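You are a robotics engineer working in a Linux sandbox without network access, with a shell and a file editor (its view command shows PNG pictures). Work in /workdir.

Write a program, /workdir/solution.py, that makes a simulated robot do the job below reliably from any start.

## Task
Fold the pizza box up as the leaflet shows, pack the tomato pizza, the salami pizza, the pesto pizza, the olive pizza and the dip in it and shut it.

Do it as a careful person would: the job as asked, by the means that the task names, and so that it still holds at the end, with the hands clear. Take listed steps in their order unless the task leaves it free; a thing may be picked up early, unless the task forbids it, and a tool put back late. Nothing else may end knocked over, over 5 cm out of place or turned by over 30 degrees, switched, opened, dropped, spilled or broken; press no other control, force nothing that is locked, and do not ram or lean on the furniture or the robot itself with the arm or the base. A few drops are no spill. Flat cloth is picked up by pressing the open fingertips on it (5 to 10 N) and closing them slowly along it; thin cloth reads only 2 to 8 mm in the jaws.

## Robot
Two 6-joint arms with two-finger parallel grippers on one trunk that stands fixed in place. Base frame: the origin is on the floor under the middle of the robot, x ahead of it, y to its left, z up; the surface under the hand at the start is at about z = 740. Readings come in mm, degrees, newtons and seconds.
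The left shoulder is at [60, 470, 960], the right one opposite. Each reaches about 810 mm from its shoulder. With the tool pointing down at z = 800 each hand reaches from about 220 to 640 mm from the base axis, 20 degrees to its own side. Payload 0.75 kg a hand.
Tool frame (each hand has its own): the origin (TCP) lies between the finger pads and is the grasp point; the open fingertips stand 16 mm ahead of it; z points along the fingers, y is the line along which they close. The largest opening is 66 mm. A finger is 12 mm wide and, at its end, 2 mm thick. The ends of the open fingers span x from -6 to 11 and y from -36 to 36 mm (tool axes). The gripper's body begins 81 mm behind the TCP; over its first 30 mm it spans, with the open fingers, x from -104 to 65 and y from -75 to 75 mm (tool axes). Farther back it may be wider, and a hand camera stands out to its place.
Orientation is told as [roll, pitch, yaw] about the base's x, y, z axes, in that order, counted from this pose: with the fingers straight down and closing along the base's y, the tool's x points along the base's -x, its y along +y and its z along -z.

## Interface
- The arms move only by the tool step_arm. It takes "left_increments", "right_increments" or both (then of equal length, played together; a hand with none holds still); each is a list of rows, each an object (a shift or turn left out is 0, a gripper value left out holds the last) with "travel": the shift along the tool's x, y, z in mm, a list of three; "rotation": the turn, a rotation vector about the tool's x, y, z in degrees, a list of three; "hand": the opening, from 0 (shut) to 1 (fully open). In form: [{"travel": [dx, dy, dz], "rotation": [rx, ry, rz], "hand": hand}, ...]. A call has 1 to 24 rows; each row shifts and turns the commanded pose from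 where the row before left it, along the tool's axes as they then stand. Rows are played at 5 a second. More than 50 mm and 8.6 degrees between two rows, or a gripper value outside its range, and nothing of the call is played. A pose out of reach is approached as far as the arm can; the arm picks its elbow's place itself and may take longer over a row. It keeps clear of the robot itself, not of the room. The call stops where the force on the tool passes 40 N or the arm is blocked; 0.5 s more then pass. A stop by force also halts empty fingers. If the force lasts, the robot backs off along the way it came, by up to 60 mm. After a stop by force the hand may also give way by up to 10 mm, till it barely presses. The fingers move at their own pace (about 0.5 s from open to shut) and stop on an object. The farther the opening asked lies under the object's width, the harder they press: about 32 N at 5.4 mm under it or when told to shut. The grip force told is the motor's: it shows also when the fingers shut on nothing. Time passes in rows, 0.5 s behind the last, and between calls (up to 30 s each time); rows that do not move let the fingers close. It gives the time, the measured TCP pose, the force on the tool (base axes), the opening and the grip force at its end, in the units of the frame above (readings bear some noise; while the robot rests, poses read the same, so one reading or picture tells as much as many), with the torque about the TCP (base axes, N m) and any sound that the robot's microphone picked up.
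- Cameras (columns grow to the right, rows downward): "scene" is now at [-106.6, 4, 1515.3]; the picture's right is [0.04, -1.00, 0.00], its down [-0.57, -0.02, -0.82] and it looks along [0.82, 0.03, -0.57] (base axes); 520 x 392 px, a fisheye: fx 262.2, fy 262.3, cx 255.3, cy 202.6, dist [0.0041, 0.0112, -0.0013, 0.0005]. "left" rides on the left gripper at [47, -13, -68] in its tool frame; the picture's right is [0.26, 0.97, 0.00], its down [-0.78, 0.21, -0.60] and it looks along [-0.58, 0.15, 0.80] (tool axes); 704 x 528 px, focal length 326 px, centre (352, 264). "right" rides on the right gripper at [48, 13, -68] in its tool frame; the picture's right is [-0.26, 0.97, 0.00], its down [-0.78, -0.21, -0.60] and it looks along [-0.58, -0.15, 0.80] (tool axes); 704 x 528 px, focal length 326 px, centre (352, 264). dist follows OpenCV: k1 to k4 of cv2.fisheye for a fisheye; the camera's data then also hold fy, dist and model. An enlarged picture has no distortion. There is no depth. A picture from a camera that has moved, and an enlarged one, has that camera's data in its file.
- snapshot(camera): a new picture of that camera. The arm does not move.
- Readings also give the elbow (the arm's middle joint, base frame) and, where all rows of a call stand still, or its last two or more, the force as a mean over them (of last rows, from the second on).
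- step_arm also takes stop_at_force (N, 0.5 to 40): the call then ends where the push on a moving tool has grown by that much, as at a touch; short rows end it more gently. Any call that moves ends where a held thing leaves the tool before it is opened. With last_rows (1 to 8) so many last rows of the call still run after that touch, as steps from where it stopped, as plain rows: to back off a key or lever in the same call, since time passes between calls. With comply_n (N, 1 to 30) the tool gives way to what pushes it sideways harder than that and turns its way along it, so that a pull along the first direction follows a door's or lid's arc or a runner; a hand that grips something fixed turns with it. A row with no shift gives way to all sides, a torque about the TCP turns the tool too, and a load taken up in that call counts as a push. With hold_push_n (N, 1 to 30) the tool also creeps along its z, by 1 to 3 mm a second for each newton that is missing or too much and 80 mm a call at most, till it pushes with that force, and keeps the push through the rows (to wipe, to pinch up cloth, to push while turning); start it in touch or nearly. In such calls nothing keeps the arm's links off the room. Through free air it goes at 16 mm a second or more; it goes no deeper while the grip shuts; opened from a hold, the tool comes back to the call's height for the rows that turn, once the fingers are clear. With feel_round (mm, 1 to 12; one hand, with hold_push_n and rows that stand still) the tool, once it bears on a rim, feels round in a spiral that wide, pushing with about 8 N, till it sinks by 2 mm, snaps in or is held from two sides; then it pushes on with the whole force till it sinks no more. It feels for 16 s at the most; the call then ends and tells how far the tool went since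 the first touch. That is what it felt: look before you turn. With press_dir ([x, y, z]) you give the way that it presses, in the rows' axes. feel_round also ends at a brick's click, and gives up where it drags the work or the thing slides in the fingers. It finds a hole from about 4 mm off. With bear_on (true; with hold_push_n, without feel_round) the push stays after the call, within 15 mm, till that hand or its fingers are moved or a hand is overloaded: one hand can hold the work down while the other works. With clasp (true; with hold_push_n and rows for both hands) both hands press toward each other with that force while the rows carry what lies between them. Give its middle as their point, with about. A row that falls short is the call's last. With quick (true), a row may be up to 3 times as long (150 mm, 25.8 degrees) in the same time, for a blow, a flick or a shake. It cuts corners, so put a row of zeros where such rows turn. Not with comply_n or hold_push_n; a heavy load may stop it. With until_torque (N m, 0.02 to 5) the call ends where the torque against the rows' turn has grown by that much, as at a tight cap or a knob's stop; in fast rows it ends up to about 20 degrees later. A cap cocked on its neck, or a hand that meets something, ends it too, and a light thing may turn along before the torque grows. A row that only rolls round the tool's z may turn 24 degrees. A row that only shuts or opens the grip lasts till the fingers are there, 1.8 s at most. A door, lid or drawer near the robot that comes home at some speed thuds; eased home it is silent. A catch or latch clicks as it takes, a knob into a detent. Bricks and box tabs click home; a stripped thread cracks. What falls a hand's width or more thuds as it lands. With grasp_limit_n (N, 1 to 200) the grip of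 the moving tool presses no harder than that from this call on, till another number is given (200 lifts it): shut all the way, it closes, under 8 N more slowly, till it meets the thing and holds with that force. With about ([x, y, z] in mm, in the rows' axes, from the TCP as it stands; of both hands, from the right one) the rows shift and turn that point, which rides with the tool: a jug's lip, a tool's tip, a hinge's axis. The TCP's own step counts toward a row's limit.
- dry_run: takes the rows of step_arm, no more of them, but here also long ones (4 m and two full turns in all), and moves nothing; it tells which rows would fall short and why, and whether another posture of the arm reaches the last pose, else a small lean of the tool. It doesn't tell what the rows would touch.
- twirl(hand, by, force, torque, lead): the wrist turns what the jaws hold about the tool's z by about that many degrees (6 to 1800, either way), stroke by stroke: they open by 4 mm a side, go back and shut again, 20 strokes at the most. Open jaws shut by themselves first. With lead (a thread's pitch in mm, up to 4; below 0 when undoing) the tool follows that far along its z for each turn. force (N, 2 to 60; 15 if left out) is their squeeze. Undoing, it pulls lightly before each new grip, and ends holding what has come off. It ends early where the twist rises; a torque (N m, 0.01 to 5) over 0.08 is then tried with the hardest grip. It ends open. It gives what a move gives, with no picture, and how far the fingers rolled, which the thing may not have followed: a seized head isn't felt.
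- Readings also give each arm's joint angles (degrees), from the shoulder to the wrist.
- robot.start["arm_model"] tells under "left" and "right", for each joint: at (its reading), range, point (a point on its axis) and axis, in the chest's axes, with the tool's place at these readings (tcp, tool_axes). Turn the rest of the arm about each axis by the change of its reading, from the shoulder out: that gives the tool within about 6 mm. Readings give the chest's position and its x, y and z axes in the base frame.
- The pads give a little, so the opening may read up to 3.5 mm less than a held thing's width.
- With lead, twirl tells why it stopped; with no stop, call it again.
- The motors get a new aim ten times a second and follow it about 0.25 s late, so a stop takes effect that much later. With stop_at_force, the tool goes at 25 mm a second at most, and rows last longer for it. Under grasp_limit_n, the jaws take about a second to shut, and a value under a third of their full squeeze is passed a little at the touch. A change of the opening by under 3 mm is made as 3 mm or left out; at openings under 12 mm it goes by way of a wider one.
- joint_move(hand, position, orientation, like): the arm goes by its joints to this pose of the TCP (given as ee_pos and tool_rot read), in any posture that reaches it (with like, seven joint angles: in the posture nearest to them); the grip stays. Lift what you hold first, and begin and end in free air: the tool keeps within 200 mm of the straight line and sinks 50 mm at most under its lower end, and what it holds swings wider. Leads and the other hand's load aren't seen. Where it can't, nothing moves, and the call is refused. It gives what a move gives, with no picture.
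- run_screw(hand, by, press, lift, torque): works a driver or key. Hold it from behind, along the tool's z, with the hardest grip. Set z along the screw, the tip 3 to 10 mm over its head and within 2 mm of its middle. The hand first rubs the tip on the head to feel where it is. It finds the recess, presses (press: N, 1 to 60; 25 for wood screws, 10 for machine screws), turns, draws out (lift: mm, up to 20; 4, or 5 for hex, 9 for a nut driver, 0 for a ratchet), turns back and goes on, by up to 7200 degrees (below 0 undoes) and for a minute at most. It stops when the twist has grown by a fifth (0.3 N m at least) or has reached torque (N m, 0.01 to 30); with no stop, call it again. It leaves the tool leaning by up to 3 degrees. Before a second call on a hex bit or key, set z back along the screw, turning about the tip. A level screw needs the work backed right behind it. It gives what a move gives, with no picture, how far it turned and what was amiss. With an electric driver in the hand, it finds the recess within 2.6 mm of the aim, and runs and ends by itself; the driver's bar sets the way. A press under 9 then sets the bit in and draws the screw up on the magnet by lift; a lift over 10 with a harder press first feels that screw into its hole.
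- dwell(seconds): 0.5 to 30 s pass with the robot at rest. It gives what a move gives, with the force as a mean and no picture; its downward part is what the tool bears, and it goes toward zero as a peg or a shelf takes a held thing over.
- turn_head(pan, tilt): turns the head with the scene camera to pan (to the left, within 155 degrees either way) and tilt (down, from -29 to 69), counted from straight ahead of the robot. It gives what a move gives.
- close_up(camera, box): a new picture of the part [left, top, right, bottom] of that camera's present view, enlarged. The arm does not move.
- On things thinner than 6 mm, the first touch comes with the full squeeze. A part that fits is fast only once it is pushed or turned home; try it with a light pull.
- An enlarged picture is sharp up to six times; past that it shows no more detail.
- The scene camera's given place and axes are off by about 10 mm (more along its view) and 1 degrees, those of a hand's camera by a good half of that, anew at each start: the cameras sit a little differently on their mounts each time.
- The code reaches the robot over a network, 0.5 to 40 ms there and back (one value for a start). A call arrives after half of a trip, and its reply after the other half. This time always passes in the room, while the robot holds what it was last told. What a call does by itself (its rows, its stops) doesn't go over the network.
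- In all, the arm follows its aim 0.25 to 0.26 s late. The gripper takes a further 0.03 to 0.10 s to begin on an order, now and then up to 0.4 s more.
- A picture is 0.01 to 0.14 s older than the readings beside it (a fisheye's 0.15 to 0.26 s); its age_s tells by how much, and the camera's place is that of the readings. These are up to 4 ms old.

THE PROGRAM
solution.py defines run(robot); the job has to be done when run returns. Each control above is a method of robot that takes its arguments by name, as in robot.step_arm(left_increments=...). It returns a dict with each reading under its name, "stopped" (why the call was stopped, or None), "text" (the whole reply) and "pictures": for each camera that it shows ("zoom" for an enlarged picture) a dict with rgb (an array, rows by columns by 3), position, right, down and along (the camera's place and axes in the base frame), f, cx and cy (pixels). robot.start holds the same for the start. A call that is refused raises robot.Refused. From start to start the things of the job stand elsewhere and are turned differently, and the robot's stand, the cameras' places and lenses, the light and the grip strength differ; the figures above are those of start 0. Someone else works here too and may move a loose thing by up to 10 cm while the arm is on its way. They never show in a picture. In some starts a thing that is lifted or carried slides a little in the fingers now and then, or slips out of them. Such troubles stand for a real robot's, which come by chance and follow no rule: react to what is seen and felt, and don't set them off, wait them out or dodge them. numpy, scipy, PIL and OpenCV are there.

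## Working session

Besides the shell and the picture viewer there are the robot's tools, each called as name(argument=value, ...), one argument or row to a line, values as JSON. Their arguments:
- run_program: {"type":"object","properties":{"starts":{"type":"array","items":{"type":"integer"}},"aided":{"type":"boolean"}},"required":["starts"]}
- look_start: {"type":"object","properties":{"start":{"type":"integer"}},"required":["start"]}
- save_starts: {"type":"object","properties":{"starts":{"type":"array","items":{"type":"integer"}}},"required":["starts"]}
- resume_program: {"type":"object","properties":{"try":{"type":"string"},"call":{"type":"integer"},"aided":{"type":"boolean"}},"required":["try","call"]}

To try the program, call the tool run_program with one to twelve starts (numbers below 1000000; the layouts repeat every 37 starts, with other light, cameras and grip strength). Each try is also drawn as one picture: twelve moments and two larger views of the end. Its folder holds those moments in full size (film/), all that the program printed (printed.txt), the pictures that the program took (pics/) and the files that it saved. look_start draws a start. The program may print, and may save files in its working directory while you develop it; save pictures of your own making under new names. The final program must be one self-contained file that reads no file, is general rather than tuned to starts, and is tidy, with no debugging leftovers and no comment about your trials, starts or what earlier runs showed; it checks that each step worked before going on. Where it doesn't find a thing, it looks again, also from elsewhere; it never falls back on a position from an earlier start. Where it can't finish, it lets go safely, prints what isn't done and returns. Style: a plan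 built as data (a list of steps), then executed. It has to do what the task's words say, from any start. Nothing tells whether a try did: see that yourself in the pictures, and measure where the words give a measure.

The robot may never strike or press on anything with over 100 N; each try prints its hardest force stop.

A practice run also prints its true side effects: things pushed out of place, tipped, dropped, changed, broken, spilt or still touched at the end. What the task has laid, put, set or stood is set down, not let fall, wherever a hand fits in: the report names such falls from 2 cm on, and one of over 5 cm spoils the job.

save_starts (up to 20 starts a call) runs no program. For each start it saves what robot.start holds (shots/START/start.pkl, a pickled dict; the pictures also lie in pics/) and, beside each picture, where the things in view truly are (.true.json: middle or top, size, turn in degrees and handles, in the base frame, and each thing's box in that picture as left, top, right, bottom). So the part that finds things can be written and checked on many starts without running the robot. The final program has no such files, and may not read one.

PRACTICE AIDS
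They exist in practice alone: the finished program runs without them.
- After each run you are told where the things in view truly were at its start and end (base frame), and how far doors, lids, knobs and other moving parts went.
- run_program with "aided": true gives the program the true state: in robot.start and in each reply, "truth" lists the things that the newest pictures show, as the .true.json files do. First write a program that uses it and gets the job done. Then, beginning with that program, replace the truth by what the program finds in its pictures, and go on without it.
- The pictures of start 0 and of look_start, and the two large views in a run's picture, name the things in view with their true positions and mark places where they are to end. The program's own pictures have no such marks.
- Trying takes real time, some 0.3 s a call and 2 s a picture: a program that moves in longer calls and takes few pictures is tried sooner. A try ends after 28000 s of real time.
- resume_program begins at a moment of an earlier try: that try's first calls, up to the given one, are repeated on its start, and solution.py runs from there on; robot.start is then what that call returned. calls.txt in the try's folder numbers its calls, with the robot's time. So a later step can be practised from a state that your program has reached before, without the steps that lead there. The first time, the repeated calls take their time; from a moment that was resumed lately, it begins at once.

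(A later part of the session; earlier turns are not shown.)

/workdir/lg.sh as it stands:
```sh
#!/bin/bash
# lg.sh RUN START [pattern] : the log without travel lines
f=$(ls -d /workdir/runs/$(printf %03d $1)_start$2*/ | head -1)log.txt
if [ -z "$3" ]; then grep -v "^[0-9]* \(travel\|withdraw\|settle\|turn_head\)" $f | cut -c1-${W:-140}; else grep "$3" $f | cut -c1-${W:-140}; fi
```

run_program(
  starts=[6,8,9,13,14,15,16,17,18,19],
  aided=false,
)

```text
start 6: the program ran to its end; ended at 1658 s after 1022 calls; force stops 0; side effects: none; picture: runs/100_start6/film.png
truly, at the start (base frame, mm): pizza box middle [316.0, -44.0, 741.0], turned 19.0 degrees; tomato pizza middle [569.0, 228.0, 759.0], turned -92.0 degrees; pizza box inside top [315.0, -42.0, 743.0], turned 19.0 degrees; salami pizza middle [560.0, 130.0, 759.0], turned -97.0 degrees; pesto pizza middle [551.0, 32.0, 759.0], turned -93.0 degrees; olive pizza middle [542.0, -65.0, 759.0], turned -98.0 degrees; dip middle [534.0, -156.0, 763.0], turned -95.0 degrees; pizza box right back ear middle [382.0, 103.0, 741.0], turned to 0.0 degrees (shut 90.0, open 0.0); pizza box right lid wing middle [335.0, 208.0, 741.0], turned to 0.0 degrees (shut 90.0, open 0.0); pizza box back wall middle [277.0, 66.0, 741.0], turned to -0.0 degrees (shut 90.0, open 0.0); pizza box lid middle [240.0, 171.0, 741.0], turned to 0.0 degrees (shut 90.0, open 0.0); pizza box right side middle [421.0, -7.0, 741.0], turned to 0.0 degrees (shut 90.0, open 0.0); pizza box front wall middle [355.0, -154.0, 741.0], turned to -0.0 degrees (shut 90.0, open 0.0); pizza box lid flap middle [204.0, 272.0, 741.0], turned to 0.0 degrees (shut 90.0, open 0.0); pizza box wall top middle [364.0, -181.0, 741.0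], turned to -0.0 degrees (shut 90.0, open 0.0); pizza box inner wall middle [373.0, -207.0, 741.0], turned to 0.0 degrees (shut 90.0, open 0.0)
truly, at the end (base frame, mm): pizza box middle [350.0, -27.0, 741.0], turned 2.0 degrees; tomato pizza middle [396.0, 19.0, 752.0], turned -85.0 degrees; pizza box inside top [350.0, -25.0, 743.0], turned 2.0 degrees; salami pizza middle [301.0, 19.0, 752.0], turned -93.0 degrees; pesto pizza middle [394.0, -67.0, 752.0], turned -87.0 degrees; olive pizza middle [307.0, -71.0, 752.0], turned -88.0 degrees; dip middle [347.0, -21.0, 756.0], turned -62.0 degrees; battery barrel middle [298.0, -447.0, 783.0], turned -90.0 degrees; microphone handle middle [418.0, -457.0, 792.0], turned -90.0 degrees; pizza box wall top middle [353.0, -116.0, 792.0], turned to 85.9 degrees (shut 90.0, open 0.0); slim battery middle [298.0, -499.0, 769.0], turned 180.0 degrees; cell holder middle [298.0, -487.0, 753.0], turned -90.0 degrees; pizza box front wall middle [353.0, -119.0, 767.0], turned to 89.4 degrees (shut 90.0, open 0.0); pizza box left front ear middle [296.0, -118.0, 767.0], turned to 89.6 degrees (shut 90.0, open 0.0); pizza box inner wall middle [353.0, -112.0, 767.0], turned to 93.3 degrees (shut 90.0, open 0.0); slim battery middle [298.0, -539.0, 769.0], turned 180.0 degrees
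truly, parts that move: pizza box right back ear turns from 90 (shut) to 0 (open) degrees: 0 at the start, -37.7 to 151.8 on the way, 90.5 at the end; pizza box right lid wing turns from 90 (shut) to 0 (open) degrees: 0 at the start, 0 to 170.7 on the way, 87.8 at the end; pizza box back wall turns from 90 (shut) to 0 (open) degrees: -0 at the start, -0.4 to 90.7 on the way, 62.6 at the end; pizza box lid turns from 90 (shut) to 0 (open) degrees: 0 at the start, -2.2 to 90.7 on the way, 57 at the end; pizza box right side turns from 90 (shut) to 0 (open) degrees: 0 at the start, 0 to 149 on the way, 89.3 at the end; pizza box front wall turns from 90 (shut) to 0 (open) degrees: -0 at the start, -0.1 to 90.5 on the way, 89.4 at the end; pizza box lid flap turns from 90 (shut) to 0 (open) degrees: 0 at the start, 0 to 83 on the way, 21.4 at the end; pizza box wall top turns from 90 (shut) to 0 (open) degrees: -0 at the start, -0.1 to 96.1 on the way, 85.9 at the end
calls 1022 first not done: shut the box

start 8: the program ran to its end; ended at 1747 s after 1046 calls; force stops 0; side effects: none; picture: runs/100_start8/film.png
truly, at the start (base frame, mm): pizza box middle [348.0, -74.0, 741.0], turned -21.0 degrees; tomato pizza middle [605.0, 129.0, 759.0], turned -95.0 degrees; pizza box inside top [348.0, -73.0, 743.0], turned -21.0 degrees; salami pizza middle [592.0, 32.0, 759.0], turned -100.0 degrees; pesto pizza middle [579.0, -65.0, 759.0], turned -96.0 degrees; olive pizza middle [566.0, -162.0, 759.0], turned -101.0 degrees; dip middle [554.0, -252.0, 763.0], turned -98.0 degrees; pizza box lid middle [429.0, 139.0, 741.0], turned to 0.0 degrees (shut 90.0, open 0.0); pizza box left lid wing middle [335.0, 178.0, 741.0], turned to 0.0 degrees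 (shut 90.0, open 0.0); pizza box back wall middle [389.0, 35.0, 741.0], turned to -0.0 degrees (shut 90.0, open 0.0); pizza box left back ear middle [285.0, 74.0, 741.0], turned to 0.0 degrees (shut 90.0, open 0.0); pizza box lid flap middle [467.0, 239.0, 741.0], turned to 0.0 degrees (shut 90.0, open 0.0); pizza box right lid wing middle [525.0, 106.0, 741.0], turned to 0.0 degrees (shut 90.0, open 0.0); microphone handle middle [468.0, -457.0, 792.0], turned -90.0 degrees; pizza box right front ear middle [410.0, -224.0, 741.0], turned to -0.0 degrees (shut 90.0, open 0.0); battery barrel middle [348.0, -447.0, 783.0], turned -90.0 degrees
truly, at the end (base frame, mm): pizza box middle [354.0, -24.0, 741.0], turned 5.0 degrees; battery barrel middle [348.0, -447.0, 783.0], turned -90.0 degrees; microphone handle middle [468.0, -457.0, 792.0], turned -90.0 degrees; pizza box wall top middle [362.0, -112.0, 792.0], turned to 86.4 degrees (shut 90.0, open 0.0); slim battery middle [348.0, -499.0, 769.0], turned 180.0 degrees; cell holder middle [348.0, -487.0, 753.0], turned -90.0 degrees; pizza box left front ear middle [305.0, -118.0, 767.0], turned to 89.6 degrees (shut 90.0, open 0.0); pizza box front wall middle [362.0, -116.0, 767.0], turned to 89.4 degrees (shut 90.0, open 0.0); pizza box inner wall middle [361.0, -109.0, 767.0], turned to 92.8 degrees (shut 90.0, open 0.0); pizza box lid flap middle [361.0, -104.0, 764.0], turned to 85.2 degrees (shut 90.0, open 0.0); slim battery middle [348.0, -539.0, 769.0], turned 180.0 degrees; pizza box lid middle [353.0, -17.0, 788.0], turned to 94.5 degrees (shut 90.0, open 0.0); pizza box left side middle [267.0, -32.0, 767.0], turned to 89.9 degrees (shut 90.0, open 0.0); pizza box left lid wing middle [271.0, -27.0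, 769.0], turned to 89.8 degrees (shut 90.0, open 0.0); six-sided ring middle [498.0, -542.0, 744.0], turned -90.0 degrees; pizza box right lid wing middle [431.0, -12.0, 769.0], turned to 100.8 degrees (shut 90.0, open 0.0)
truly, parts that move: pizza box lid turns from 90 (shut) to 0 (open) degrees: 0 at the start, -1.3 to 94.6 on the way, 94.5 at the end; pizza box left lid wing turns from 90 (shut) to 0 (open) degrees: 0 at the start, 0 to 160.6 on the way, 89.8 at the end; pizza box back wall turns from 90 (shut) to 0 (open) degrees: -0 at the start, -0 to 90.6 on the way, 87.6 at the end; pizza box left back ear turns from 90 (shut) to 0 (open) degrees: 0 at the start, -37.4 to 151.7 on the way, 89.5 at the end; pizza box lid flap turns from 90 (shut) to 0 (open) degrees: 0 at the start, 0 to 105.1 on the way, 85.2 at the end; pizza box right lid wing turns from 90 (shut) to 0 (open) degrees: 0 at the start, -0.4 to 172 on the way, 100.8 at the end; pizza box right front ear turns from 90 (shut) to 0 (open) degrees: -0 at the start, -35.2 to 152.1 on the way, 89.6 at the end; pizza box inner wall turns from 90 (shut) to 0 (open) degrees: 0 at the start, 0 to 107 on the way, 92.8 at the end
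calls 1046 first not done: None

start 9: the program ran to its end; ended at 1458 s after 876 calls; force stops 0; side effects: none; picture: runs/100_start9/film.png
truly, at the start (base frame, mm): pizza box middle [320.0, -123.0, 741.0], turned 12.0 degrees; tomato pizza middle [567.0, 25.0, 759.0], turned -87.0 degrees; pizza box inside top [320.0, -121.0, 743.0], turned 12.0 degrees; salami pizza middle [567.0, -73.0, 759.0], turned -92.0 degrees; pesto pizza middle [568.0, -171.0, 759.0], turned -88.0 degrees; olive pizza middle [568.0, -269.0, 759.0], turned -93.0 degrees; dip middle [569.0, -360.0, 763.0], turned -90.0 degrees; pizza box right back ear middle [404.0, 15.0, 741.0], turned to 0.0 degrees (shut 90.0, open 0.0); pizza box back wall middle [295.0, -9.0, 741.0], turned to -0.0 degrees (shut 90.0, open 0.0); pizza box right lid wing middle [370.0, 125.0, 741.0], turned to 0.0 degrees (shut 90.0, open 0.0); pizza box lid middle [271.0, 100.0, 741.0], turned to -0.0 degrees (shut 90.0, open 0.0); pizza box inner wall middle [357.0, -292.0, 741.0], turned to -0.0 degrees (shut 90.0, open 0.0); pizza box right side middle [429.0, -99.0, 741.0], turned to 0.0 degrees (shut 90.0, open 0.0); pizza box wall top middle [351.0, -265.0, 741.0], turned to -0.0 degrees (shut 90.0, open 0.0); pizza box front wall middle [345.0, -237.0, 741.0], turned to -0.0 degrees (shut 90.0, open 0.0); pizza box left front ear middle [236.0, -261.0, 741.0], turned to -0.0 degrees (shut 90.0, open 0.0)
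truly, at the end (base frame, mm): pizza box middle [333.0, -39.0, 741.0], turned 3.0 degrees; pizza box wall top middle [338.0, -128.0, 792.0], turned to 83.1 degrees (shut 90.0, open 0.0); pizza box front wall middle [338.0, -131.0, 767.0], turned to 89.5 degrees (shut 90.0, open 0.0); pizza box left front ear middle [280.0, -130.0, 767.0], turned to 89.6 degrees (shut 90.0, open 0.0); pizza box inner wall middle [337.0, -124.0, 768.0], turned to 96.0 degrees (shut 90.0, open 0.0); pizza box lid flap middle [337.0, -119.0, 764.0], turned to 85.2 degrees (shut 90.0, open 0.0); pizza box lid middle [333.0, -32.0, 788.0], turned to 94.5 degrees (shut 90.0, open 0.0); battery barrel middle [348.0, -597.0, 783.0], turned -90.0 degrees; pizza box left side middle [247.0, -43.0, 767.0], turned to 89.6 degrees (shut 90.0, open 0.0); pizza box left lid wing middle [253.0, -39.0, 769.0], turned to 95.0 degrees (shut 90.0, open 0.0); pizza box right side middle [420.0, -35.0, 767.0], turned to 89.6 degrees (shut 90.0, open 0.0); pizza box right lid wing middle [413.0, -31.0, 769.0], turned to 97.3 degrees (shut 90.0, open 0.0); serving board middle [582.0, -165.0, 745.0], turned -91.0 degrees; microphone handle middle [468.0, -607.0, 792.0], turned -90.0 degrees; pizza box back wall middle [329.0, 53.0, 767.0], turned to 87.6 degrees (shut 90.0, open 0.0); cell holder middle [348.0, -637.0, 753.0], turned -90.0 degrees
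truly, parts that move: pizza box right back ear turns from 90 (shut) to 0 (open) degrees: 0 at the start, -45.2 to 152.7 on the way, 89.5 at the end; pizza box back wall turns from 90 (shut) to 0 (open) degrees: -0 at the start, -0 to 90.5 on the way, 87.6 at the end; pizza box right lid wing turns from 90 (shut) to 0 (open) degrees: 0 at the start, 0 to 172 on the way, 97.3 at the end; pizza box lid turns from 90 (shut) to 0 (open) degrees: -0 at the start, -1.1 to 94.5 on the way, 94.5 at the end; pizza box inner wall turns from 90 (shut) to 0 (open) degrees: -0 at the start, -0 to 127.8 on the way, 96 at the end; pizza box right side turns from 90 (shut) to 0 (open) degrees: 0 at the start, 0 to 150.8 on the way, 89.6 at the end; pizza box wall top turns from 90 (shut) to 0 (open) degrees: -0 at the start, -0.1 to 84.6 on the way, 83.1 at the end; pizza box front wall turns from 90 (shut) to 0 (open) degrees: -0 at the start, -0.1 to 90.5 on the way, 89.5 at the end
calls 876 first not done: None

start 13: the program ran to its end; ended at 661 s after 481 calls; force stops 1, the hardest at 40 N; side effects: supper box is still touched; supper box back is still touched; picture: runs/100_start13/film.png
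truly, at the start (base frame, mm): pizza box middle [386.0, -163.0, 741.0], turned -9.0 degrees; tomato pizza middle [588.0, 207.0, 759.0], turned -87.0 degrees; pizza box inside top [386.0, -161.0, 743.0], turned -9.0 degrees; salami pizza middle [587.0, 109.0, 759.0], turned -92.0 degrees; pesto pizza middle [587.0, 11.0, 759.0], turned -88.0 degrees; olive pizza middle [587.0, -87.0, 759.0], turned -93.0 degrees; dip middle [587.0, -178.0, 763.0], turned -90.0 degrees; pizza box front wall middle [368.0, -278.0, 741.0], turned to -0.0 degrees (shut 90.0, open 0.0); pizza box left side middle [275.0, -146.0, 741.0], turned to 0.0 degrees (shut 90.0, open 0.0); pizza box wall top middle [364.0, -306.0, 741.0], turned to -0.0 degrees (shut 90.0, open 0.0); pizza box right side middle [496.0, -179.0, 741.0], turned to 0.0 degrees (shut 90.0, open 0.0); pizza box left front ear middle [258.0, -262.0, 741.0], turned to -0.0 degrees (shut 90.0, open 0.0); pizza box inner wall middle [360.0, -334.0, 741.0], turned to 0.0 degrees (shut 90.0, open 0.0); pizza box right front ear middle [478.0, -295.0, 741.0], turned to -0.0 degrees (shut 90.0, open 0.0); pizza box back wall middle [403.0, -47.0, 741.0], turned to -0.0 degrees (shut 90.0, open 0.0); pizza box left back ear middle [293.0, -31.0, 741.0], turned to 0.0 degrees (shut 90.0, open 0.0)
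truly, at the end (base frame, mm): pizza box middle [226.0, -90.0, 801.0], turned 4.0 degrees; tomato pizza middle [588.0, 207.0, 759.0], turned -87.0 degrees; pizza box inside top [227.0, -89.0, 803.0], turned 4.0 degrees; salami pizza middle [587.0, 109.0, 759.0], turned -92.0 degrees; pesto pizza middle [587.0, 11.0, 759.0], turned -88.0 degrees; olive pizza middle [587.0, -87.0, 759.0], turned -93.0 degrees; dip middle [587.0, -178.0, 763.0], turned -90.0 degrees; pizza box inner wall middle [235.0, -263.0, 797.0], turned to 0.1 degrees (shut 90.0, open 0.0); pizza box wall top middle [233.0, -235.0, 797.0], turned to 0.2 degrees (shut 90.0, open 0.0); pizza box front wall middle [232.0, -207.0, 798.0], turned to 0.8 degrees (shut 90.0, open 0.0); pizza box right front ear middle [322.0, -202.0, 769.0], turned to -8.4 degrees (shut 90.0, open 0.0); pizza box left front ear middle [162.0, -213.0, 869.0], turned to 0.2 degrees (shut 90.0, open 0.0); battery barrel middle [348.0, -497.0, 783.0], turned -90.0 degrees; pizza box lid flap middle [210.0, 244.0, 812.0], turned to 0.1 degrees (shut 90.0, open 0.0); microphone handle middle [468.0, -507.0, 792.0], turned -90.0 degrees; pizza box right side middle [313.0, -85.0, 775.0], turned to 87.0 degrees (shut 90.0, open 0.0)
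truly, parts that move: pizza box front wall turns from 90 (shut) to 0 (open) degrees: -0 at the start, -0 to 2.2 on the way, 0.8 at the end; pizza box left side turns from 90 (shut) to 0 (open) degrees: 0 at the start, 0 to 113 on the way, 64.2 at the end; pizza box wall top turns from 90 (shut) to 0 (open) degrees: -0 at the start, -0.1 to 0.3 on the way, 0.2 at the end; pizza box right side turns from 90 (shut) to 0 (open) degrees: 0 at the start, 0 to 148.9 on the way, 87 at the end; pizza box left front ear turns from 90 (shut) to 0 (open) degrees: -0 at the start, -0 to 0.2 on the way, 0.2 at the end; pizza box inner wall turns from 90 (shut) to 0 (open) degrees: 0 at the start, 0 to 0.1 on the way, 0.1 at the end; pizza box right front ear turns from 90 (shut) to 0 (open) degrees: -0 at the start, -36.5 to -0 on the way, -8.4 at the end; pizza box back wall turns from 90 (shut) to 0 (open) degrees: -0 at the start, -2 to 15.2 on the way, 0.3 at the end
square the far side: stopped in row 1 (right hand): the force on the tool passed its limit at 40 N (the readings are from after the stop); the commanded pose is now the measured one
square the near side: the box is not to be seen
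calls 481 first not done: square the near side

start 14: the program ran to its end; ended at 456 s after 324 calls; force stops 2, the hardest at 44 N; side effects: supper box is still touched; picture: runs/100_start14/film.png
truly, at the start (base frame, mm): pizza box middle [337.0, 64.0, 741.0], turned 6.0 degrees; tomato pizza middle [620.0, 228.0, 759.0], turned -91.0 degrees; pizza box inside top [337.0, 66.0, 743.0], turned 6.0 degrees; salami pizza middle [614.0, 131.0, 759.0], turned -96.0 degrees; pesto pizza middle [607.0, 33.0, 759.0], turned -92.0 degrees; olive pizza middle [601.0, -65.0, 759.0], turned -97.0 degrees; dip middle [595.0, -156.0, 763.0], turned -94.0 degrees; microphone capsule middle [348.0, -772.0, 763.0], turned -180.0 degrees; microphone dock middle [428.0, -657.0, 755.0], turned -90.0 degrees; capsule holder middle [348.0, -772.0, 748.0], turned -90.0 degrees; slim battery middle [348.0, -539.0, 769.0], turned -180.0 degrees; slim battery middle [348.0, -499.0, 769.0], turned -180.0 degrees; channel ring middle [498.0, -772.0, 744.0], turned -180.0 degrees; pizza box back wall middle [324.0, 180.0, 741.0], turned to -0.0 degrees (shut 90.0, open 0.0); pizza box right back ear middle [435.0, 192.0, 741.0], turned to 0.0 degrees (shut 90.0, open 0.0); cell holder middle [348.0, -487.0, 753.0], turned -90.0 degrees
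truly, at the end (base frame, mm): pizza box middle [274.0, -282.0, 951.0], turned 2.0 degrees; tomato pizza middle [620.0, 228.0, 759.0], turned -91.0 degrees; pizza box inside top [275.0, -280.0, 952.0], turned 2.0 degrees; salami pizza middle [614.0, 131.0, 759.0], turned -96.0 degrees; pesto pizza middle [607.0, 33.0, 759.0], turned -92.0 degrees; olive pizza middle [601.0, -65.0, 759.0], turned -97.0 degrees; dip middle [595.0, -156.0, 763.0], turned -94.0 degrees; pizza box right side middle [337.0, -281.0, 877.0], turned to 73.1 degrees (shut 90.0, open 0.0); pizza box right front ear middle [336.0, -398.0, 874.0], turned to -1.8 degrees (shut 90.0, open 0.0); pizza box front wall middle [274.0, -399.0, 949.0], turned to 0.8 degrees (shut 90.0, open 0.0); pizza box wall top middle [274.0, -427.0, 949.0], turned to -0.1 degrees (shut 90.0, open 0.0); pizza box left side middle [252.0, -283.0, 1049.0], turned to 65.1 degrees (shut 90.0, open 0.0); pizza box right back ear middle [337.0, -165.0, 879.0], turned to -1.7 degrees (shut 90.0, open 0.0); pizza box inner wall middle [274.0, -455.0, 949.0], turned to 0.1 degrees (shut 90.0, open 0.0); pizza box back wall middle [274.0, -165.0, 953.0], turned to -1.9 degrees (shut 90.0, open 0.0); pizza box left front ear middle [251.0, -401.0, 1046.0], turned to 0.4 degrees (shut 90.0, open 0.0)
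truly, parts that move: pizza box back wall turns from 90 (shut) to 0 (open) degrees: -0 at the start, -1.9 to 0.1 on the way, -1.9 at the end; pizza box right back ear turns from 90 (shut) to 0 (open) degrees: 0 at the start, -4.7 to 0 on the way, -1.7 at the end; pizza box lid flap turns from 90 (shut) to 0 (open) degrees: -0 at the start, -0 to 0.3 on the way, 0.3 at the end; pizza box lid turns from 90 (shut) to 0 (open) degrees: -0 at the start, -0 to -0 on the way, 0 at the end; pizza box left lid wing turns from 90 (shut) to 0 (open) degrees: 0 at the start, 0 to 0.1 on the way, 0.1 at the end; pizza box right lid wing turns from 90 (shut) to 0 (open) degrees: 0 at the start, 0 to 0.1 on the way, 0.1 at the end; pizza box left back ear turns from 90 (shut) to 0 (open) degrees: 0 at the start, 0 to 0 on the way, 0 at the end; pizza box left side turns from 90 (shut) to 0 (open) degrees: 0 at the start, 0 to 116 on the way, 65.1 at the end
raise the far side: stopped in row 2 (right hand): the force on the tool passed its limit at 44 N (the readings are from after the stop); the commanded pose is now the measured one
square the far side: stopped in row 4 (right hand): the force on the tool passed its limit at 40 N (the readings are from after the stop); the commanded pose is now the measured one
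square the far side: the box is not to be seen
calls 324 first not done: square the far side

start 15: the program ran to its end; ended at 1714 s after 1010 calls; force stops 0; side effects: none; picture: runs/100_start15/film.png
truly, at the start (base frame, mm): pizza box middle [290.0, 2.0, 741.0], turned 19.0 degrees; tomato pizza middle [511.0, 230.0, 759.0], turned -80.0 degrees; pizza box inside top [290.0, 4.0, 743.0], turned 19.0 degrees; salami pizza middle [523.0, 132.0, 759.0], turned -85.0 degrees; pesto pizza middle [535.0, 35.0, 759.0], turned -81.0 degrees; olive pizza middle [547.0, -62.0, 759.0], turned -86.0 degrees; dip middle [558.0, -152.0, 763.0], turned -83.0 degrees; pizza box wall top middle [338.0, -135.0, 741.0], turned to -0.0 degrees (shut 90.0, open 0.0); pizza box front wall middle [329.0, -108.0, 741.0], turned to -0.0 degrees (shut 90.0, open 0.0); pizza box inner wall middle [348.0, -161.0, 741.0], turned to -0.0 degrees (shut 90.0, open 0.0); pizza box right lid wing middle [309.0, 254.0, 741.0], turned to 0.0 degrees (shut 90.0, open 0.0); pizza box right back ear middle [357.0, 149.0, 741.0], turned to 0.0 degrees (shut 90.0, open 0.0); pizza box left front ear middle [224.0, -146.0, 741.0], turned to -0.0 degrees (shut 90.0, open 0.0); pizza box right front ear middle [434.0, -72.0, 741.0], turned to -0.0 degrees (shut 90.0, open 0.0); pizza box left side middle [185.0, -35.0, 741.0], turned to 0.0 degrees (shut 90.0, open 0.0); pizza box right side middle [395.0, 39.0, 741.0], turned to 0.0 degrees (shut 90.0, open 0.0)
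truly, at the end (base frame, mm): pizza box middle [347.0, -30.0, 741.0], turned 5.0 degrees; tomato pizza middle [387.0, 23.0, 752.0], turned -85.0 degrees; pizza box inside top [346.0, -29.0, 743.0], turned 5.0 degrees; salami pizza middle [298.0, 17.0, 752.0], turned -85.0 degrees; pesto pizza middle [394.0, -70.0, 752.0], turned -85.0 degrees; olive pizza middle [306.0, -79.0, 752.0], turned -84.0 degrees; dip middle [344.0, -27.0, 756.0], turned -47.0 degrees; battery barrel middle [298.0, -397.0, 783.0], turned -90.0 degrees; microphone handle middle [418.0, -407.0, 792.0], turned -90.0 degrees; cell holder middle [298.0, -437.0, 753.0], turned -90.0 degrees; pizza box wall top middle [354.0, -118.0, 792.0], turned to 81.6 degrees (shut 90.0, open 0.0); slim battery middle [298.0, -489.0, 769.0], turned 180.0 degrees; pizza box left front ear middle [297.0, -123.0, 767.0], turned to 89.6 degrees (shut 90.0, open 0.0); pizza box front wall middle [354.0, -122.0, 767.0], turned to 89.5 degrees (shut 90.0, open 0.0); pizza box inner wall middle [354.0, -115.0, 768.0], turned to 97.5 degrees (shut 90.0, open 0.0); pizza box lid middle [339.0, 62.0, 863.0], turned to 56.5 degrees (shut 90.0, open 0.0)
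truly, parts that move: pizza box wall top turns from 90 (shut) to 0 (open) degrees: -0 at the start, -0.1 to 82.5 on the way, 81.6 at the end; pizza box front wall turns from 90 (shut) to 0 (open) degrees: -0 at the start, -0.1 to 90.6 on the way, 89.5 at the end; pizza box inner wall turns from 90 (shut) to 0 (open) degrees: -0 at the start, -0 to 125.1 on the way, 97.5 at the end; pizza box right lid wing turns from 90 (shut) to 0 (open) degrees: 0 at the start, -0.1 to 158 on the way, 91.3 at the end; pizza box right back ear turns from 90 (shut) to 0 (open) degrees: 0 at the start, -58.4 to 151.6 on the way, 92.7 at the end; pizza box left front ear turns from 90 (shut) to 0 (open) degrees: -0 at the start, -58.6 to 152 on the way, 89.6 at the end; pizza box right front ear turns from 90 (shut) to 0 (open) degrees: -0 at the start, -58.5 to 151.3 on the way, 89.6 at the end; pizza box left side turns from 90 (shut) to 0 (open) degrees: 0 at the start, 0 to 153.7 on the way, 89.8 at the end
calls 1010 first not done: shut the box

start 16: the program ran to its end; ended at 1714 s after 1026 calls; force stops 0; side effects: none; picture: runs/100_start16/film.png
truly, at the start (base frame, mm): pizza box middle [290.0, -12.0, 741.0], turned 28.0 degrees; tomato pizza middle [542.0, 204.0, 759.0], turned -90.0 degrees; pizza box inside top [290.0, -11.0, 743.0], turned 28.0 degrees; salami pizza middle [537.0, 106.0, 759.0], turned -95.0 degrees; pesto pizza middle [532.0, 8.0, 759.0], turned -91.0 degrees; olive pizza middle [526.0, -90.0, 759.0], turned -96.0 degrees; dip middle [521.0, -181.0, 763.0], turned -93.0 degrees; pizza box front wall middle [345.0, -115.0, 741.0], turned to -0.0 degrees (shut 90.0, open 0.0); pizza box right back ear middle [334.0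, 143.0, 741.0], turned to 0.0 degrees (shut 90.0, open 0.0); pizza box left front ear middle [247.0, -168.0, 741.0], turned to -0.0 degrees (shut 90.0, open 0.0); pizza box left side middle [192.0, -65.0, 741.0], turned to 0.0 degrees (shut 90.0, open 0.0); pizza box wall top middle [359.0, -140.0, 741.0], turned to -0.0 degrees (shut 90.0, open 0.0); pizza box inner wall middle [372.0, -165.0, 741.0], turned to -0.0 degrees (shut 90.0, open 0.0); pizza box back wall middle [235.0, 91.0, 741.0], turned to -0.0 degrees (shut 90.0, open 0.0); pizza box right lid wing middle [271.0, 240.0, 741.0], turned to 0.0 degrees (shut 90.0, open 0.0); pizza box right side middle [389.0, 41.0, 741.0], turned to -0.0 degrees (shut 90.0, open 0.0)
truly, at the end (base frame, mm): pizza box middle [352.0, -24.0, 741.0], turned 5.0 degrees; tomato pizza middle [392.0, 30.0, 752.0], turned -85.0 degrees; pizza box inside top [352.0, -22.0, 743.0], turned 5.0 degrees; salami pizza middle [303.0, 23.0, 752.0], turned -87.0 degrees; pesto pizza middle [399.0, -63.0, 752.0], turned -86.0 degrees; olive pizza middle [312.0, -72.0, 752.0], turned -85.0 degrees; dip middle [351.0, -19.0, 756.0], turned -58.0 degrees; battery barrel middle [298.0, -397.0, 783.0], turned -90.0 degrees; microphone handle middle [418.0, -407.0, 792.0], turned -90.0 degrees; slim battery middle [298.0, -449.0, 769.0], turned 180.0 degrees; cell holder middle [298.0, -437.0, 753.0], turned -90.0 degrees; pizza box wall top middle [359.0, -112.0, 792.0], turned to 80.1 degrees (shut 90.0, open 0.0); slim battery middle [298.0, -489.0, 769.0], turned 180.0 degrees; pizza box left front ear middle [302.0, -117.0, 767.0], turned to 89.6 degrees (shut 90.0, open 0.0); pizza box front wall middle [360.0, -115.0, 767.0],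 turned to 89.5 degrees (shut 90.0, open 0.0); pizza box inner wall middle [359.0, -108.0, 768.0], turned to 98.9 degrees (shut 90.0, open 0.0)
truly, parts that move: pizza box front wall turns from 90 (shut) to 0 (open) degrees: -0 at the start, -0.5 to 90.6 on the way, 89.5 at the end; pizza box right back ear turns from 90 (shut) to 0 (open) degrees: 0 at the start, -48.8 to 152.5 on the way, 92.9 at the end; pizza box left front ear turns from 90 (shut) to 0 (open) degrees: -0 at the start, -39.5 to 152.3 on the way, 89.6 at the end; pizza box left side turns from 90 (shut) to 0 (open) degrees: 0 at the start, 0 to 149.4 on the way, 89.1 at the end; pizza box wall top turns from 90 (shut) to 0 (open) degrees: -0 at the start, -0.1 to 80.8 on the way, 80.1 at the end; pizza box inner wall turns from 90 (shut) to 0 (open) degrees: -0 at the start, -0 to 124.7 on the way, 98.9 at the end; pizza box back wall turns from 90 (shut) to 0 (open) degrees: -0 at the start, -0.1 to 90.7 on the way, 62.7 at the end; pizza box right lid wing turns from 90 (shut) to 0 (open) degrees: 0 at the start, 0 to 162.6 on the way, 93.2 at the end
calls 1026 first not done: shut the box

start 17: the program ran to its end; ended at 1677 s after 999 calls; force stops 0; side effects: none; picture: runs/100_start17/film.png
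truly, at the start (base frame, mm): pizza box middle [311.0, -78.0, 741.0], turned -11.0 degrees; tomato pizza middle [540.0, 71.0, 759.0], turned -86.0 degrees; pizza box inside top [311.0, -76.0, 743.0], turned -11.0 degrees; salami pizza middle [542.0, -27.0, 759.0], turned -91.0 degrees; pesto pizza middle [543.0, -125.0, 759.0], turned -87.0 degrees; olive pizza middle [544.0, -223.0, 759.0], turned -92.0 degrees; dip middle [545.0, -314.0, 763.0], turned -89.0 degrees; pizza box back wall middle [334.0, 37.0, 741.0], turned to -0.0 degrees (shut 90.0, open 0.0); pizza box lid middle [356.0, 146.0, 741.0], turned to 0.0 degrees (shut 90.0, open 0.0); pizza box left back ear middle [225.0, 58.0, 741.0], turned to 0.0 degrees (shut 90.0, open 0.0); pizza box left lid wing middle [257.0, 169.0, 741.0], turned to 0.0 degrees (shut 90.0, open 0.0); pizza box right lid wing middle [456.0, 130.0, 741.0], turned to 0.0 degrees (shut 90.0, open 0.0); pizza box right back ear middle [443.0, 15.0, 741.0], turned to 0.0 degrees (shut 90.0, open 0.0); pizza box lid flap middle [377.0, 251.0, 741.0], turned to 0.0 degrees (shut 90.0, open 0.0); microphone handle middle [418.0, -557.0, 792.0], turned -90.0 degrees; pizza box left side middle [202.0, -56.0, 741.0], turned to 0.0 degrees (shut 90.0, open 0.0)
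truly, at the end (base frame, mm): pizza box middle [340.0, -23.0, 741.0], turned 5.0 degrees; tomato pizza middle [379.0, 33.0, 752.0], turned -83.0 degrees; pizza box inside top [340.0, -21.0, 743.0], turned 5.0 degrees; salami pizza middle [302.0, -75.0, 752.0], turned -84.0 degrees; pesto pizza middle [390.0, -64.0, 752.0], turned -85.0 degrees; olive pizza middle [293.0, 22.0, 752.0], turned -84.0 degrees; dip middle [343.0, -22.0, 756.0], turned 10.0 degrees; pizza box wall top middle [348.0, -111.0, 792.0], turned to 81.7 degrees (shut 90.0, open 0.0); pizza box left front ear middle [291.0, -116.0, 767.0], turned to 89.6 degrees (shut 90.0, open 0.0); pizza box front wall middle [349.0, -114.0, 767.0], turned to 89.5 degrees (shut 90.0, open 0.0); pizza box inner wall middle [348.0, -107.0, 768.0], turned to 97.4 degrees (shut 90.0, open 0.0); battery barrel middle [298.0, -547.0, 783.0], turned -90.0 degrees; microphone handle middle [418.0, -557.0, 792.0], turned -90.0 degrees; pizza box lid middle [331.0, 69.0, 863.0], turned to 56.5 degrees (shut 90.0, open 0.0); pizza box lid flap middle [335.0, 26.0, 959.0], turned to 24.3 degrees (shut 90.0, open 0.0); pizza box right lid wing middle [415.0, 57.0, 860.0], turned to 89.8 degrees (shut 90.0, open 0.0)
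truly, parts that move: pizza box back wall turns from 90 (shut) to 0 (open) degrees: -0 at the start, -0.1 to 90.7 on the way, 63.7 at the end; pizza box lid turns from 90 (shut) to 0 (open) degrees: 0 at the start, -1.2 to 90.3 on the way, 56.5 at the end; pizza box left back ear turns from 90 (shut) to 0 (open) degrees: 0 at the start, -72.8 to 151.3 on the way, 93.5 at the end; pizza box left lid wing turns from 90 (shut) to 0 (open) degrees: 0 at the start, 0 to 157.1 on the way, 90.8 at the end; pizza box right lid wing turns from 90 (shut) to 0 (open) degrees: 0 at the start, -0.3 to 154.2 on the way, 89.8 at the end; pizza box right back ear turns from 90 (shut) to 0 (open) degrees: 0 at the start, -55 to 153.4 on the way, 93 at the end; pizza box lid flap turns from 90 (shut) to 0 (open) degrees: 0 at the start, 0 to 83.3 on the way, 24.3 at the end; pizza box left side turns from 90 (shut) to 0 (open) degrees: 0 at the start, 0 to 159.1 on the way, 89.8 at the end
calls 999 first not done: shut the box

start 18: the program ran to its end; ended at 481 s after 337 calls; force stops 2, the hardest at 40 N; side effects: supper box is still touched; picture: runs/100_start18/film.png
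truly, at the start (base frame, mm): pizza box middle [325.0, -169.0, 741.0], turned 18.0 degrees; tomato pizza middle [518.0, 46.0, 759.0], turned -83.0 degrees; pizza box inside top [324.0, -167.0, 743.0], turned 18.0 degrees; salami pizza middle [525.0, -52.0, 759.0], turned -88.0 degrees; pesto pizza middle [532.0, -150.0, 759.0], turned -84.0 degrees; olive pizza middle [539.0, -247.0, 759.0], turned -89.0 degrees; dip middle [546.0, -338.0, 763.0], turned -86.0 degrees; pizza box inner wall middle [379.0, -334.0, 741.0], turned to 0.0 degrees (shut 90.0, open 0.0); pizza box wall top middle [370.0, -307.0, 741.0], turned to -0.0 degrees (shut 90.0, open 0.0); pizza box front wall middle [361.0, -280.0, 741.0], turned to -0.0 degrees (shut 90.0, open 0.0); pizza box left front ear middle [255.0, -315.0, 741.0], turned to -0.0 degrees (shut 90.0, open 0.0); pizza box right front ear middle [467.0, -246.0, 741.0], turned to -0.0 degrees (shut 90.0, open 0.0); battery barrel middle [298.0, -547.0, 783.0], turned -90.0 degrees; microphone handle middle [418.0, -557.0, 792.0], turned -90.0 degrees; pizza box left side middle [219.0, -204.0, 741.0], turned to 0.0 degrees (shut 90.0, open 0.0); pizza box right side middle [431.0, -134.0, 741.0], turned to 0.0 degrees (shut 90.0, open 0.0)
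truly, at the end (base frame, mm): pizza box middle [281.0, -281.0, 952.0], turned 2.0 degrees; tomato pizza middle [518.0, 46.0, 759.0], turned -83.0 degrees; pizza box inside top [282.0, -279.0, 952.0], turned 2.0 degrees; salami pizza middle [525.0, -52.0, 759.0], turned -88.0 degrees; pesto pizza middle [532.0, -150.0, 759.0], turned -84.0 degrees; olive pizza middle [539.0, -247.0, 759.0], turned -89.0 degrees; dip middle [546.0, -338.0, 763.0], turned -86.0 degrees; pizza box right side middle [343.0, -279.0, 880.0], turned to 78.7 degrees (shut 90.0, open 0.0); pizza box right front ear middle [344.0, -397.0, 875.0], turned to -6.3 degrees (shut 90.0, open 0.0); pizza box front wall middle [281.0, -398.0, 950.0], turned to 1.0 degrees (shut 90.0, open 0.0); pizza box wall top middle [282.0, -426.0, 949.0], turned to 0.0 degrees (shut 90.0, open 0.0); pizza box left side middle [259.0, -283.0, 1049.0], turned to 66.3 degrees (shut 90.0, open 0.0); pizza box right back ear middle [343.0, -163.0, 880.0], turned to -6.3 degrees (shut 90.0, open 0.0); pizza box back wall middle [280.0, -164.0, 954.0], turned to -1.5 degrees (shut 90.0, open 0.0); pizza box inner wall middle [282.0, -454.0, 949.0], turned to 0.1 degrees (shut 90.0, open 0.0); pizza box left front ear middle [259.0, -400.0, 1046.0], turned to 0.3 degrees (shut 90.0, open 0.0)
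truly, parts that move: pizza box inner wall turns from 90 (shut) to 0 (open) degrees: 0 at the start, 0 to 0.1 on the way, 0.1 at the end; pizza box wall top turns from 90 (shut) to 0 (open) degrees: -0 at the start, -0.1 to 0.2 on the way, 0 at the end; pizza box front wall turns from 90 (shut) to 0 (open) degrees: -0 at the start, -0 to 1 on the way, 1 at the end; pizza box left front ear turns from 90 (shut) to 0 (open) degrees: -0 at the start, -0 to 0.4 on the way, 0.3 at the end; pizza box right front ear turns from 90 (shut) to 0 (open) degrees: -0 at the start, -25 to -0 on the way, -6.3 at the end; pizza box left side turns from 90 (shut) to 0 (open) degrees: 0 at the start, 0 to 117 on the way, 66.3 at the end; pizza box right side turns from 90 (shut) to 0 (open) degrees: 0 at the start, 0 to 145.5 on the way, 78.7 at the end; pizza box lid flap turns from 90 (shut) to 0 (open) degrees: 0 at the start, 0 to 0 on the way, 0 at the end
raise the near side: stopped in row 2 (right hand): the force on the tool passed its limit at 40 N (the readings are from after the stop); the commanded pose is now the measured one
square the far side: stopped in row 3 (right hand): the force on the tool passed its limit at 40 N (the readings are from after the stop); the commanded pose is now the measured one
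square the far side: the box is not to be seen
calls 337 first not done: square the far side

start 19: the program ran to its end; ended at 437 s after 305 calls; force stops 1, the hardest at 40 N; side effects: supper box is still touched; picture: runs/100_start19/film.png
truly, at the start (base frame, mm): pizza box middle [331.0, -119.0, 741.0], turned 13.0 degrees; tomato pizza middle [536.0, 141.0, 759.0], turned -84.0 degrees; pizza box inside top [331.0, -118.0, 743.0], turned 13.0 degrees; salami pizza middle [541.0, 43.0, 759.0], turned -89.0 degrees; pesto pizza middle [546.0, -55.0, 759.0], turned -85.0 degrees; olive pizza middle [550.0, -153.0, 759.0], turned -90.0 degrees; dip middle [555.0, -244.0, 763.0], turned -87.0 degrees; pizza box right lid wing middle [380.0, 129.0, 741.0], turned to 0.0 degrees (shut 90.0, open 0.0); pizza box lid middle [282.0, 104.0, 741.0], turned to 0.0 degrees (shut 90.0, open 0.0); pizza box right back ear middle [415.0, 18.0, 741.0], turned to 0.0 degrees (shut 90.0, open 0.0); pizza box back wall middle [306.0, -5.0, 741.0], turned to -0.0 degrees (shut 90.0, open 0.0); pizza box front wall middle [357.0, -233.0, 741.0], turned to -0.0 degrees (shut 90.0, open 0.0); pizza box wall top middle [363.0, -261.0, 741.0], turned to -0.0 degrees (shut 90.0, open 0.0); pizza box inner wall middle [369.0, -288.0, 741.0], turned to 0.0 degrees (shut 90.0, open 0.0); pizza box lid flap middle [259.0, 208.0, 741.0], turned to 0.0 degrees (shut 90.0, open 0.0); pizza box left front ear middle [248.0, -258.0, 741.0], turned to -0.0 degrees (shut 90.0, open 0.0)
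truly, at the end (base frame, mm): pizza box middle [276.0, -281.0, 953.0], turned -1.0 degrees; tomato pizza middle [536.0, 141.0, 759.0], turned -84.0 degrees; pizza box inside top [277.0, -280.0, 953.0], turned -1.0 degrees; salami pizza middle [541.0, 43.0, 759.0], turned -89.0 degrees; pesto pizza middle [546.0, -55.0, 759.0], turned -85.0 degrees; olive pizza middle [550.0, -153.0, 759.0], turned -90.0 degrees; dip middle [555.0, -244.0, 763.0], turned -87.0 degrees; pizza box right side middle [338.0, -283.0, 880.0], turned to 76.4 degrees (shut 90.0, open 0.0); pizza box right front ear middle [336.0, -400.0, 878.0], turned to -3.8 degrees (shut 90.0, open 0.0); pizza box front wall middle [273.0, -398.0, 953.0], turned to 0.1 degrees (shut 90.0, open 0.0); pizza box wall top middle [273.0, -427.0, 952.0], turned to -0.0 degrees (shut 90.0, open 0.0); pizza box right back ear middle [340.0, -166.0, 878.0], turned to -3.7 degrees (shut 90.0, open 0.0); pizza box left side middle [254.0, -281.0, 1050.0], turned to 64.5 degrees (shut 90.0, open 0.0); pizza box back wall middle [278.0, -165.0, 953.0], turned to -1.2 degrees (shut 90.0, open 0.0); pizza box inner wall middle [272.0, -454.0, 952.0], turned to 0.0 degrees (shut 90.0, open 0.0); pizza box left front ear middle [251.0, -399.0, 1050.0], turned to 0.1 degrees (shut 90.0, open 0.0)
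truly, parts that move: pizza box right lid wing turns from 90 (shut) to 0 (open) degrees: 0 at the start, 0 to 0.1 on the way, 0.1 at the end; pizza box lid turns from 90 (shut) to 0 (open) degrees: 0 at the start, 0 to 0 on the way, 0 at the end; pizza box right back ear turns from 90 (shut) to 0 (open) degrees: 0 at the start, -19.5 to 0 on the way, -3.7 at the end; pizza box back wall turns from 90 (shut) to 0 (open) degrees: -0 at the start, -1.8 to -0 on the way, -1.2 at the end; pizza box front wall turns from 90 (shut) to 0 (open) degrees: -0 at the start, -0 to 0.4 on the way, 0.1 at the end; pizza box wall top turns from 90 (shut) to 0 (open) degrees: -0 at the start, -0.1 to -0 on the way, -0 at the end; pizza box inner wall turns from 90 (shut) to 0 (open) degrees: 0 at the start, 0 to 0.1 on the way, 0 at the end; pizza box lid flap turns from 90 (shut) to 0 (open) degrees: 0 at the start, 0 to 0.1 on the way, 0.1 at the end
square the far side: stopped in row 4 (right hand): the force on the tool passed its limit at 40 N (the readings are from after the stop); the commanded pose is now the measured one
square the far side: the box is not to be seen
calls 305 first not done: square the far side
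```

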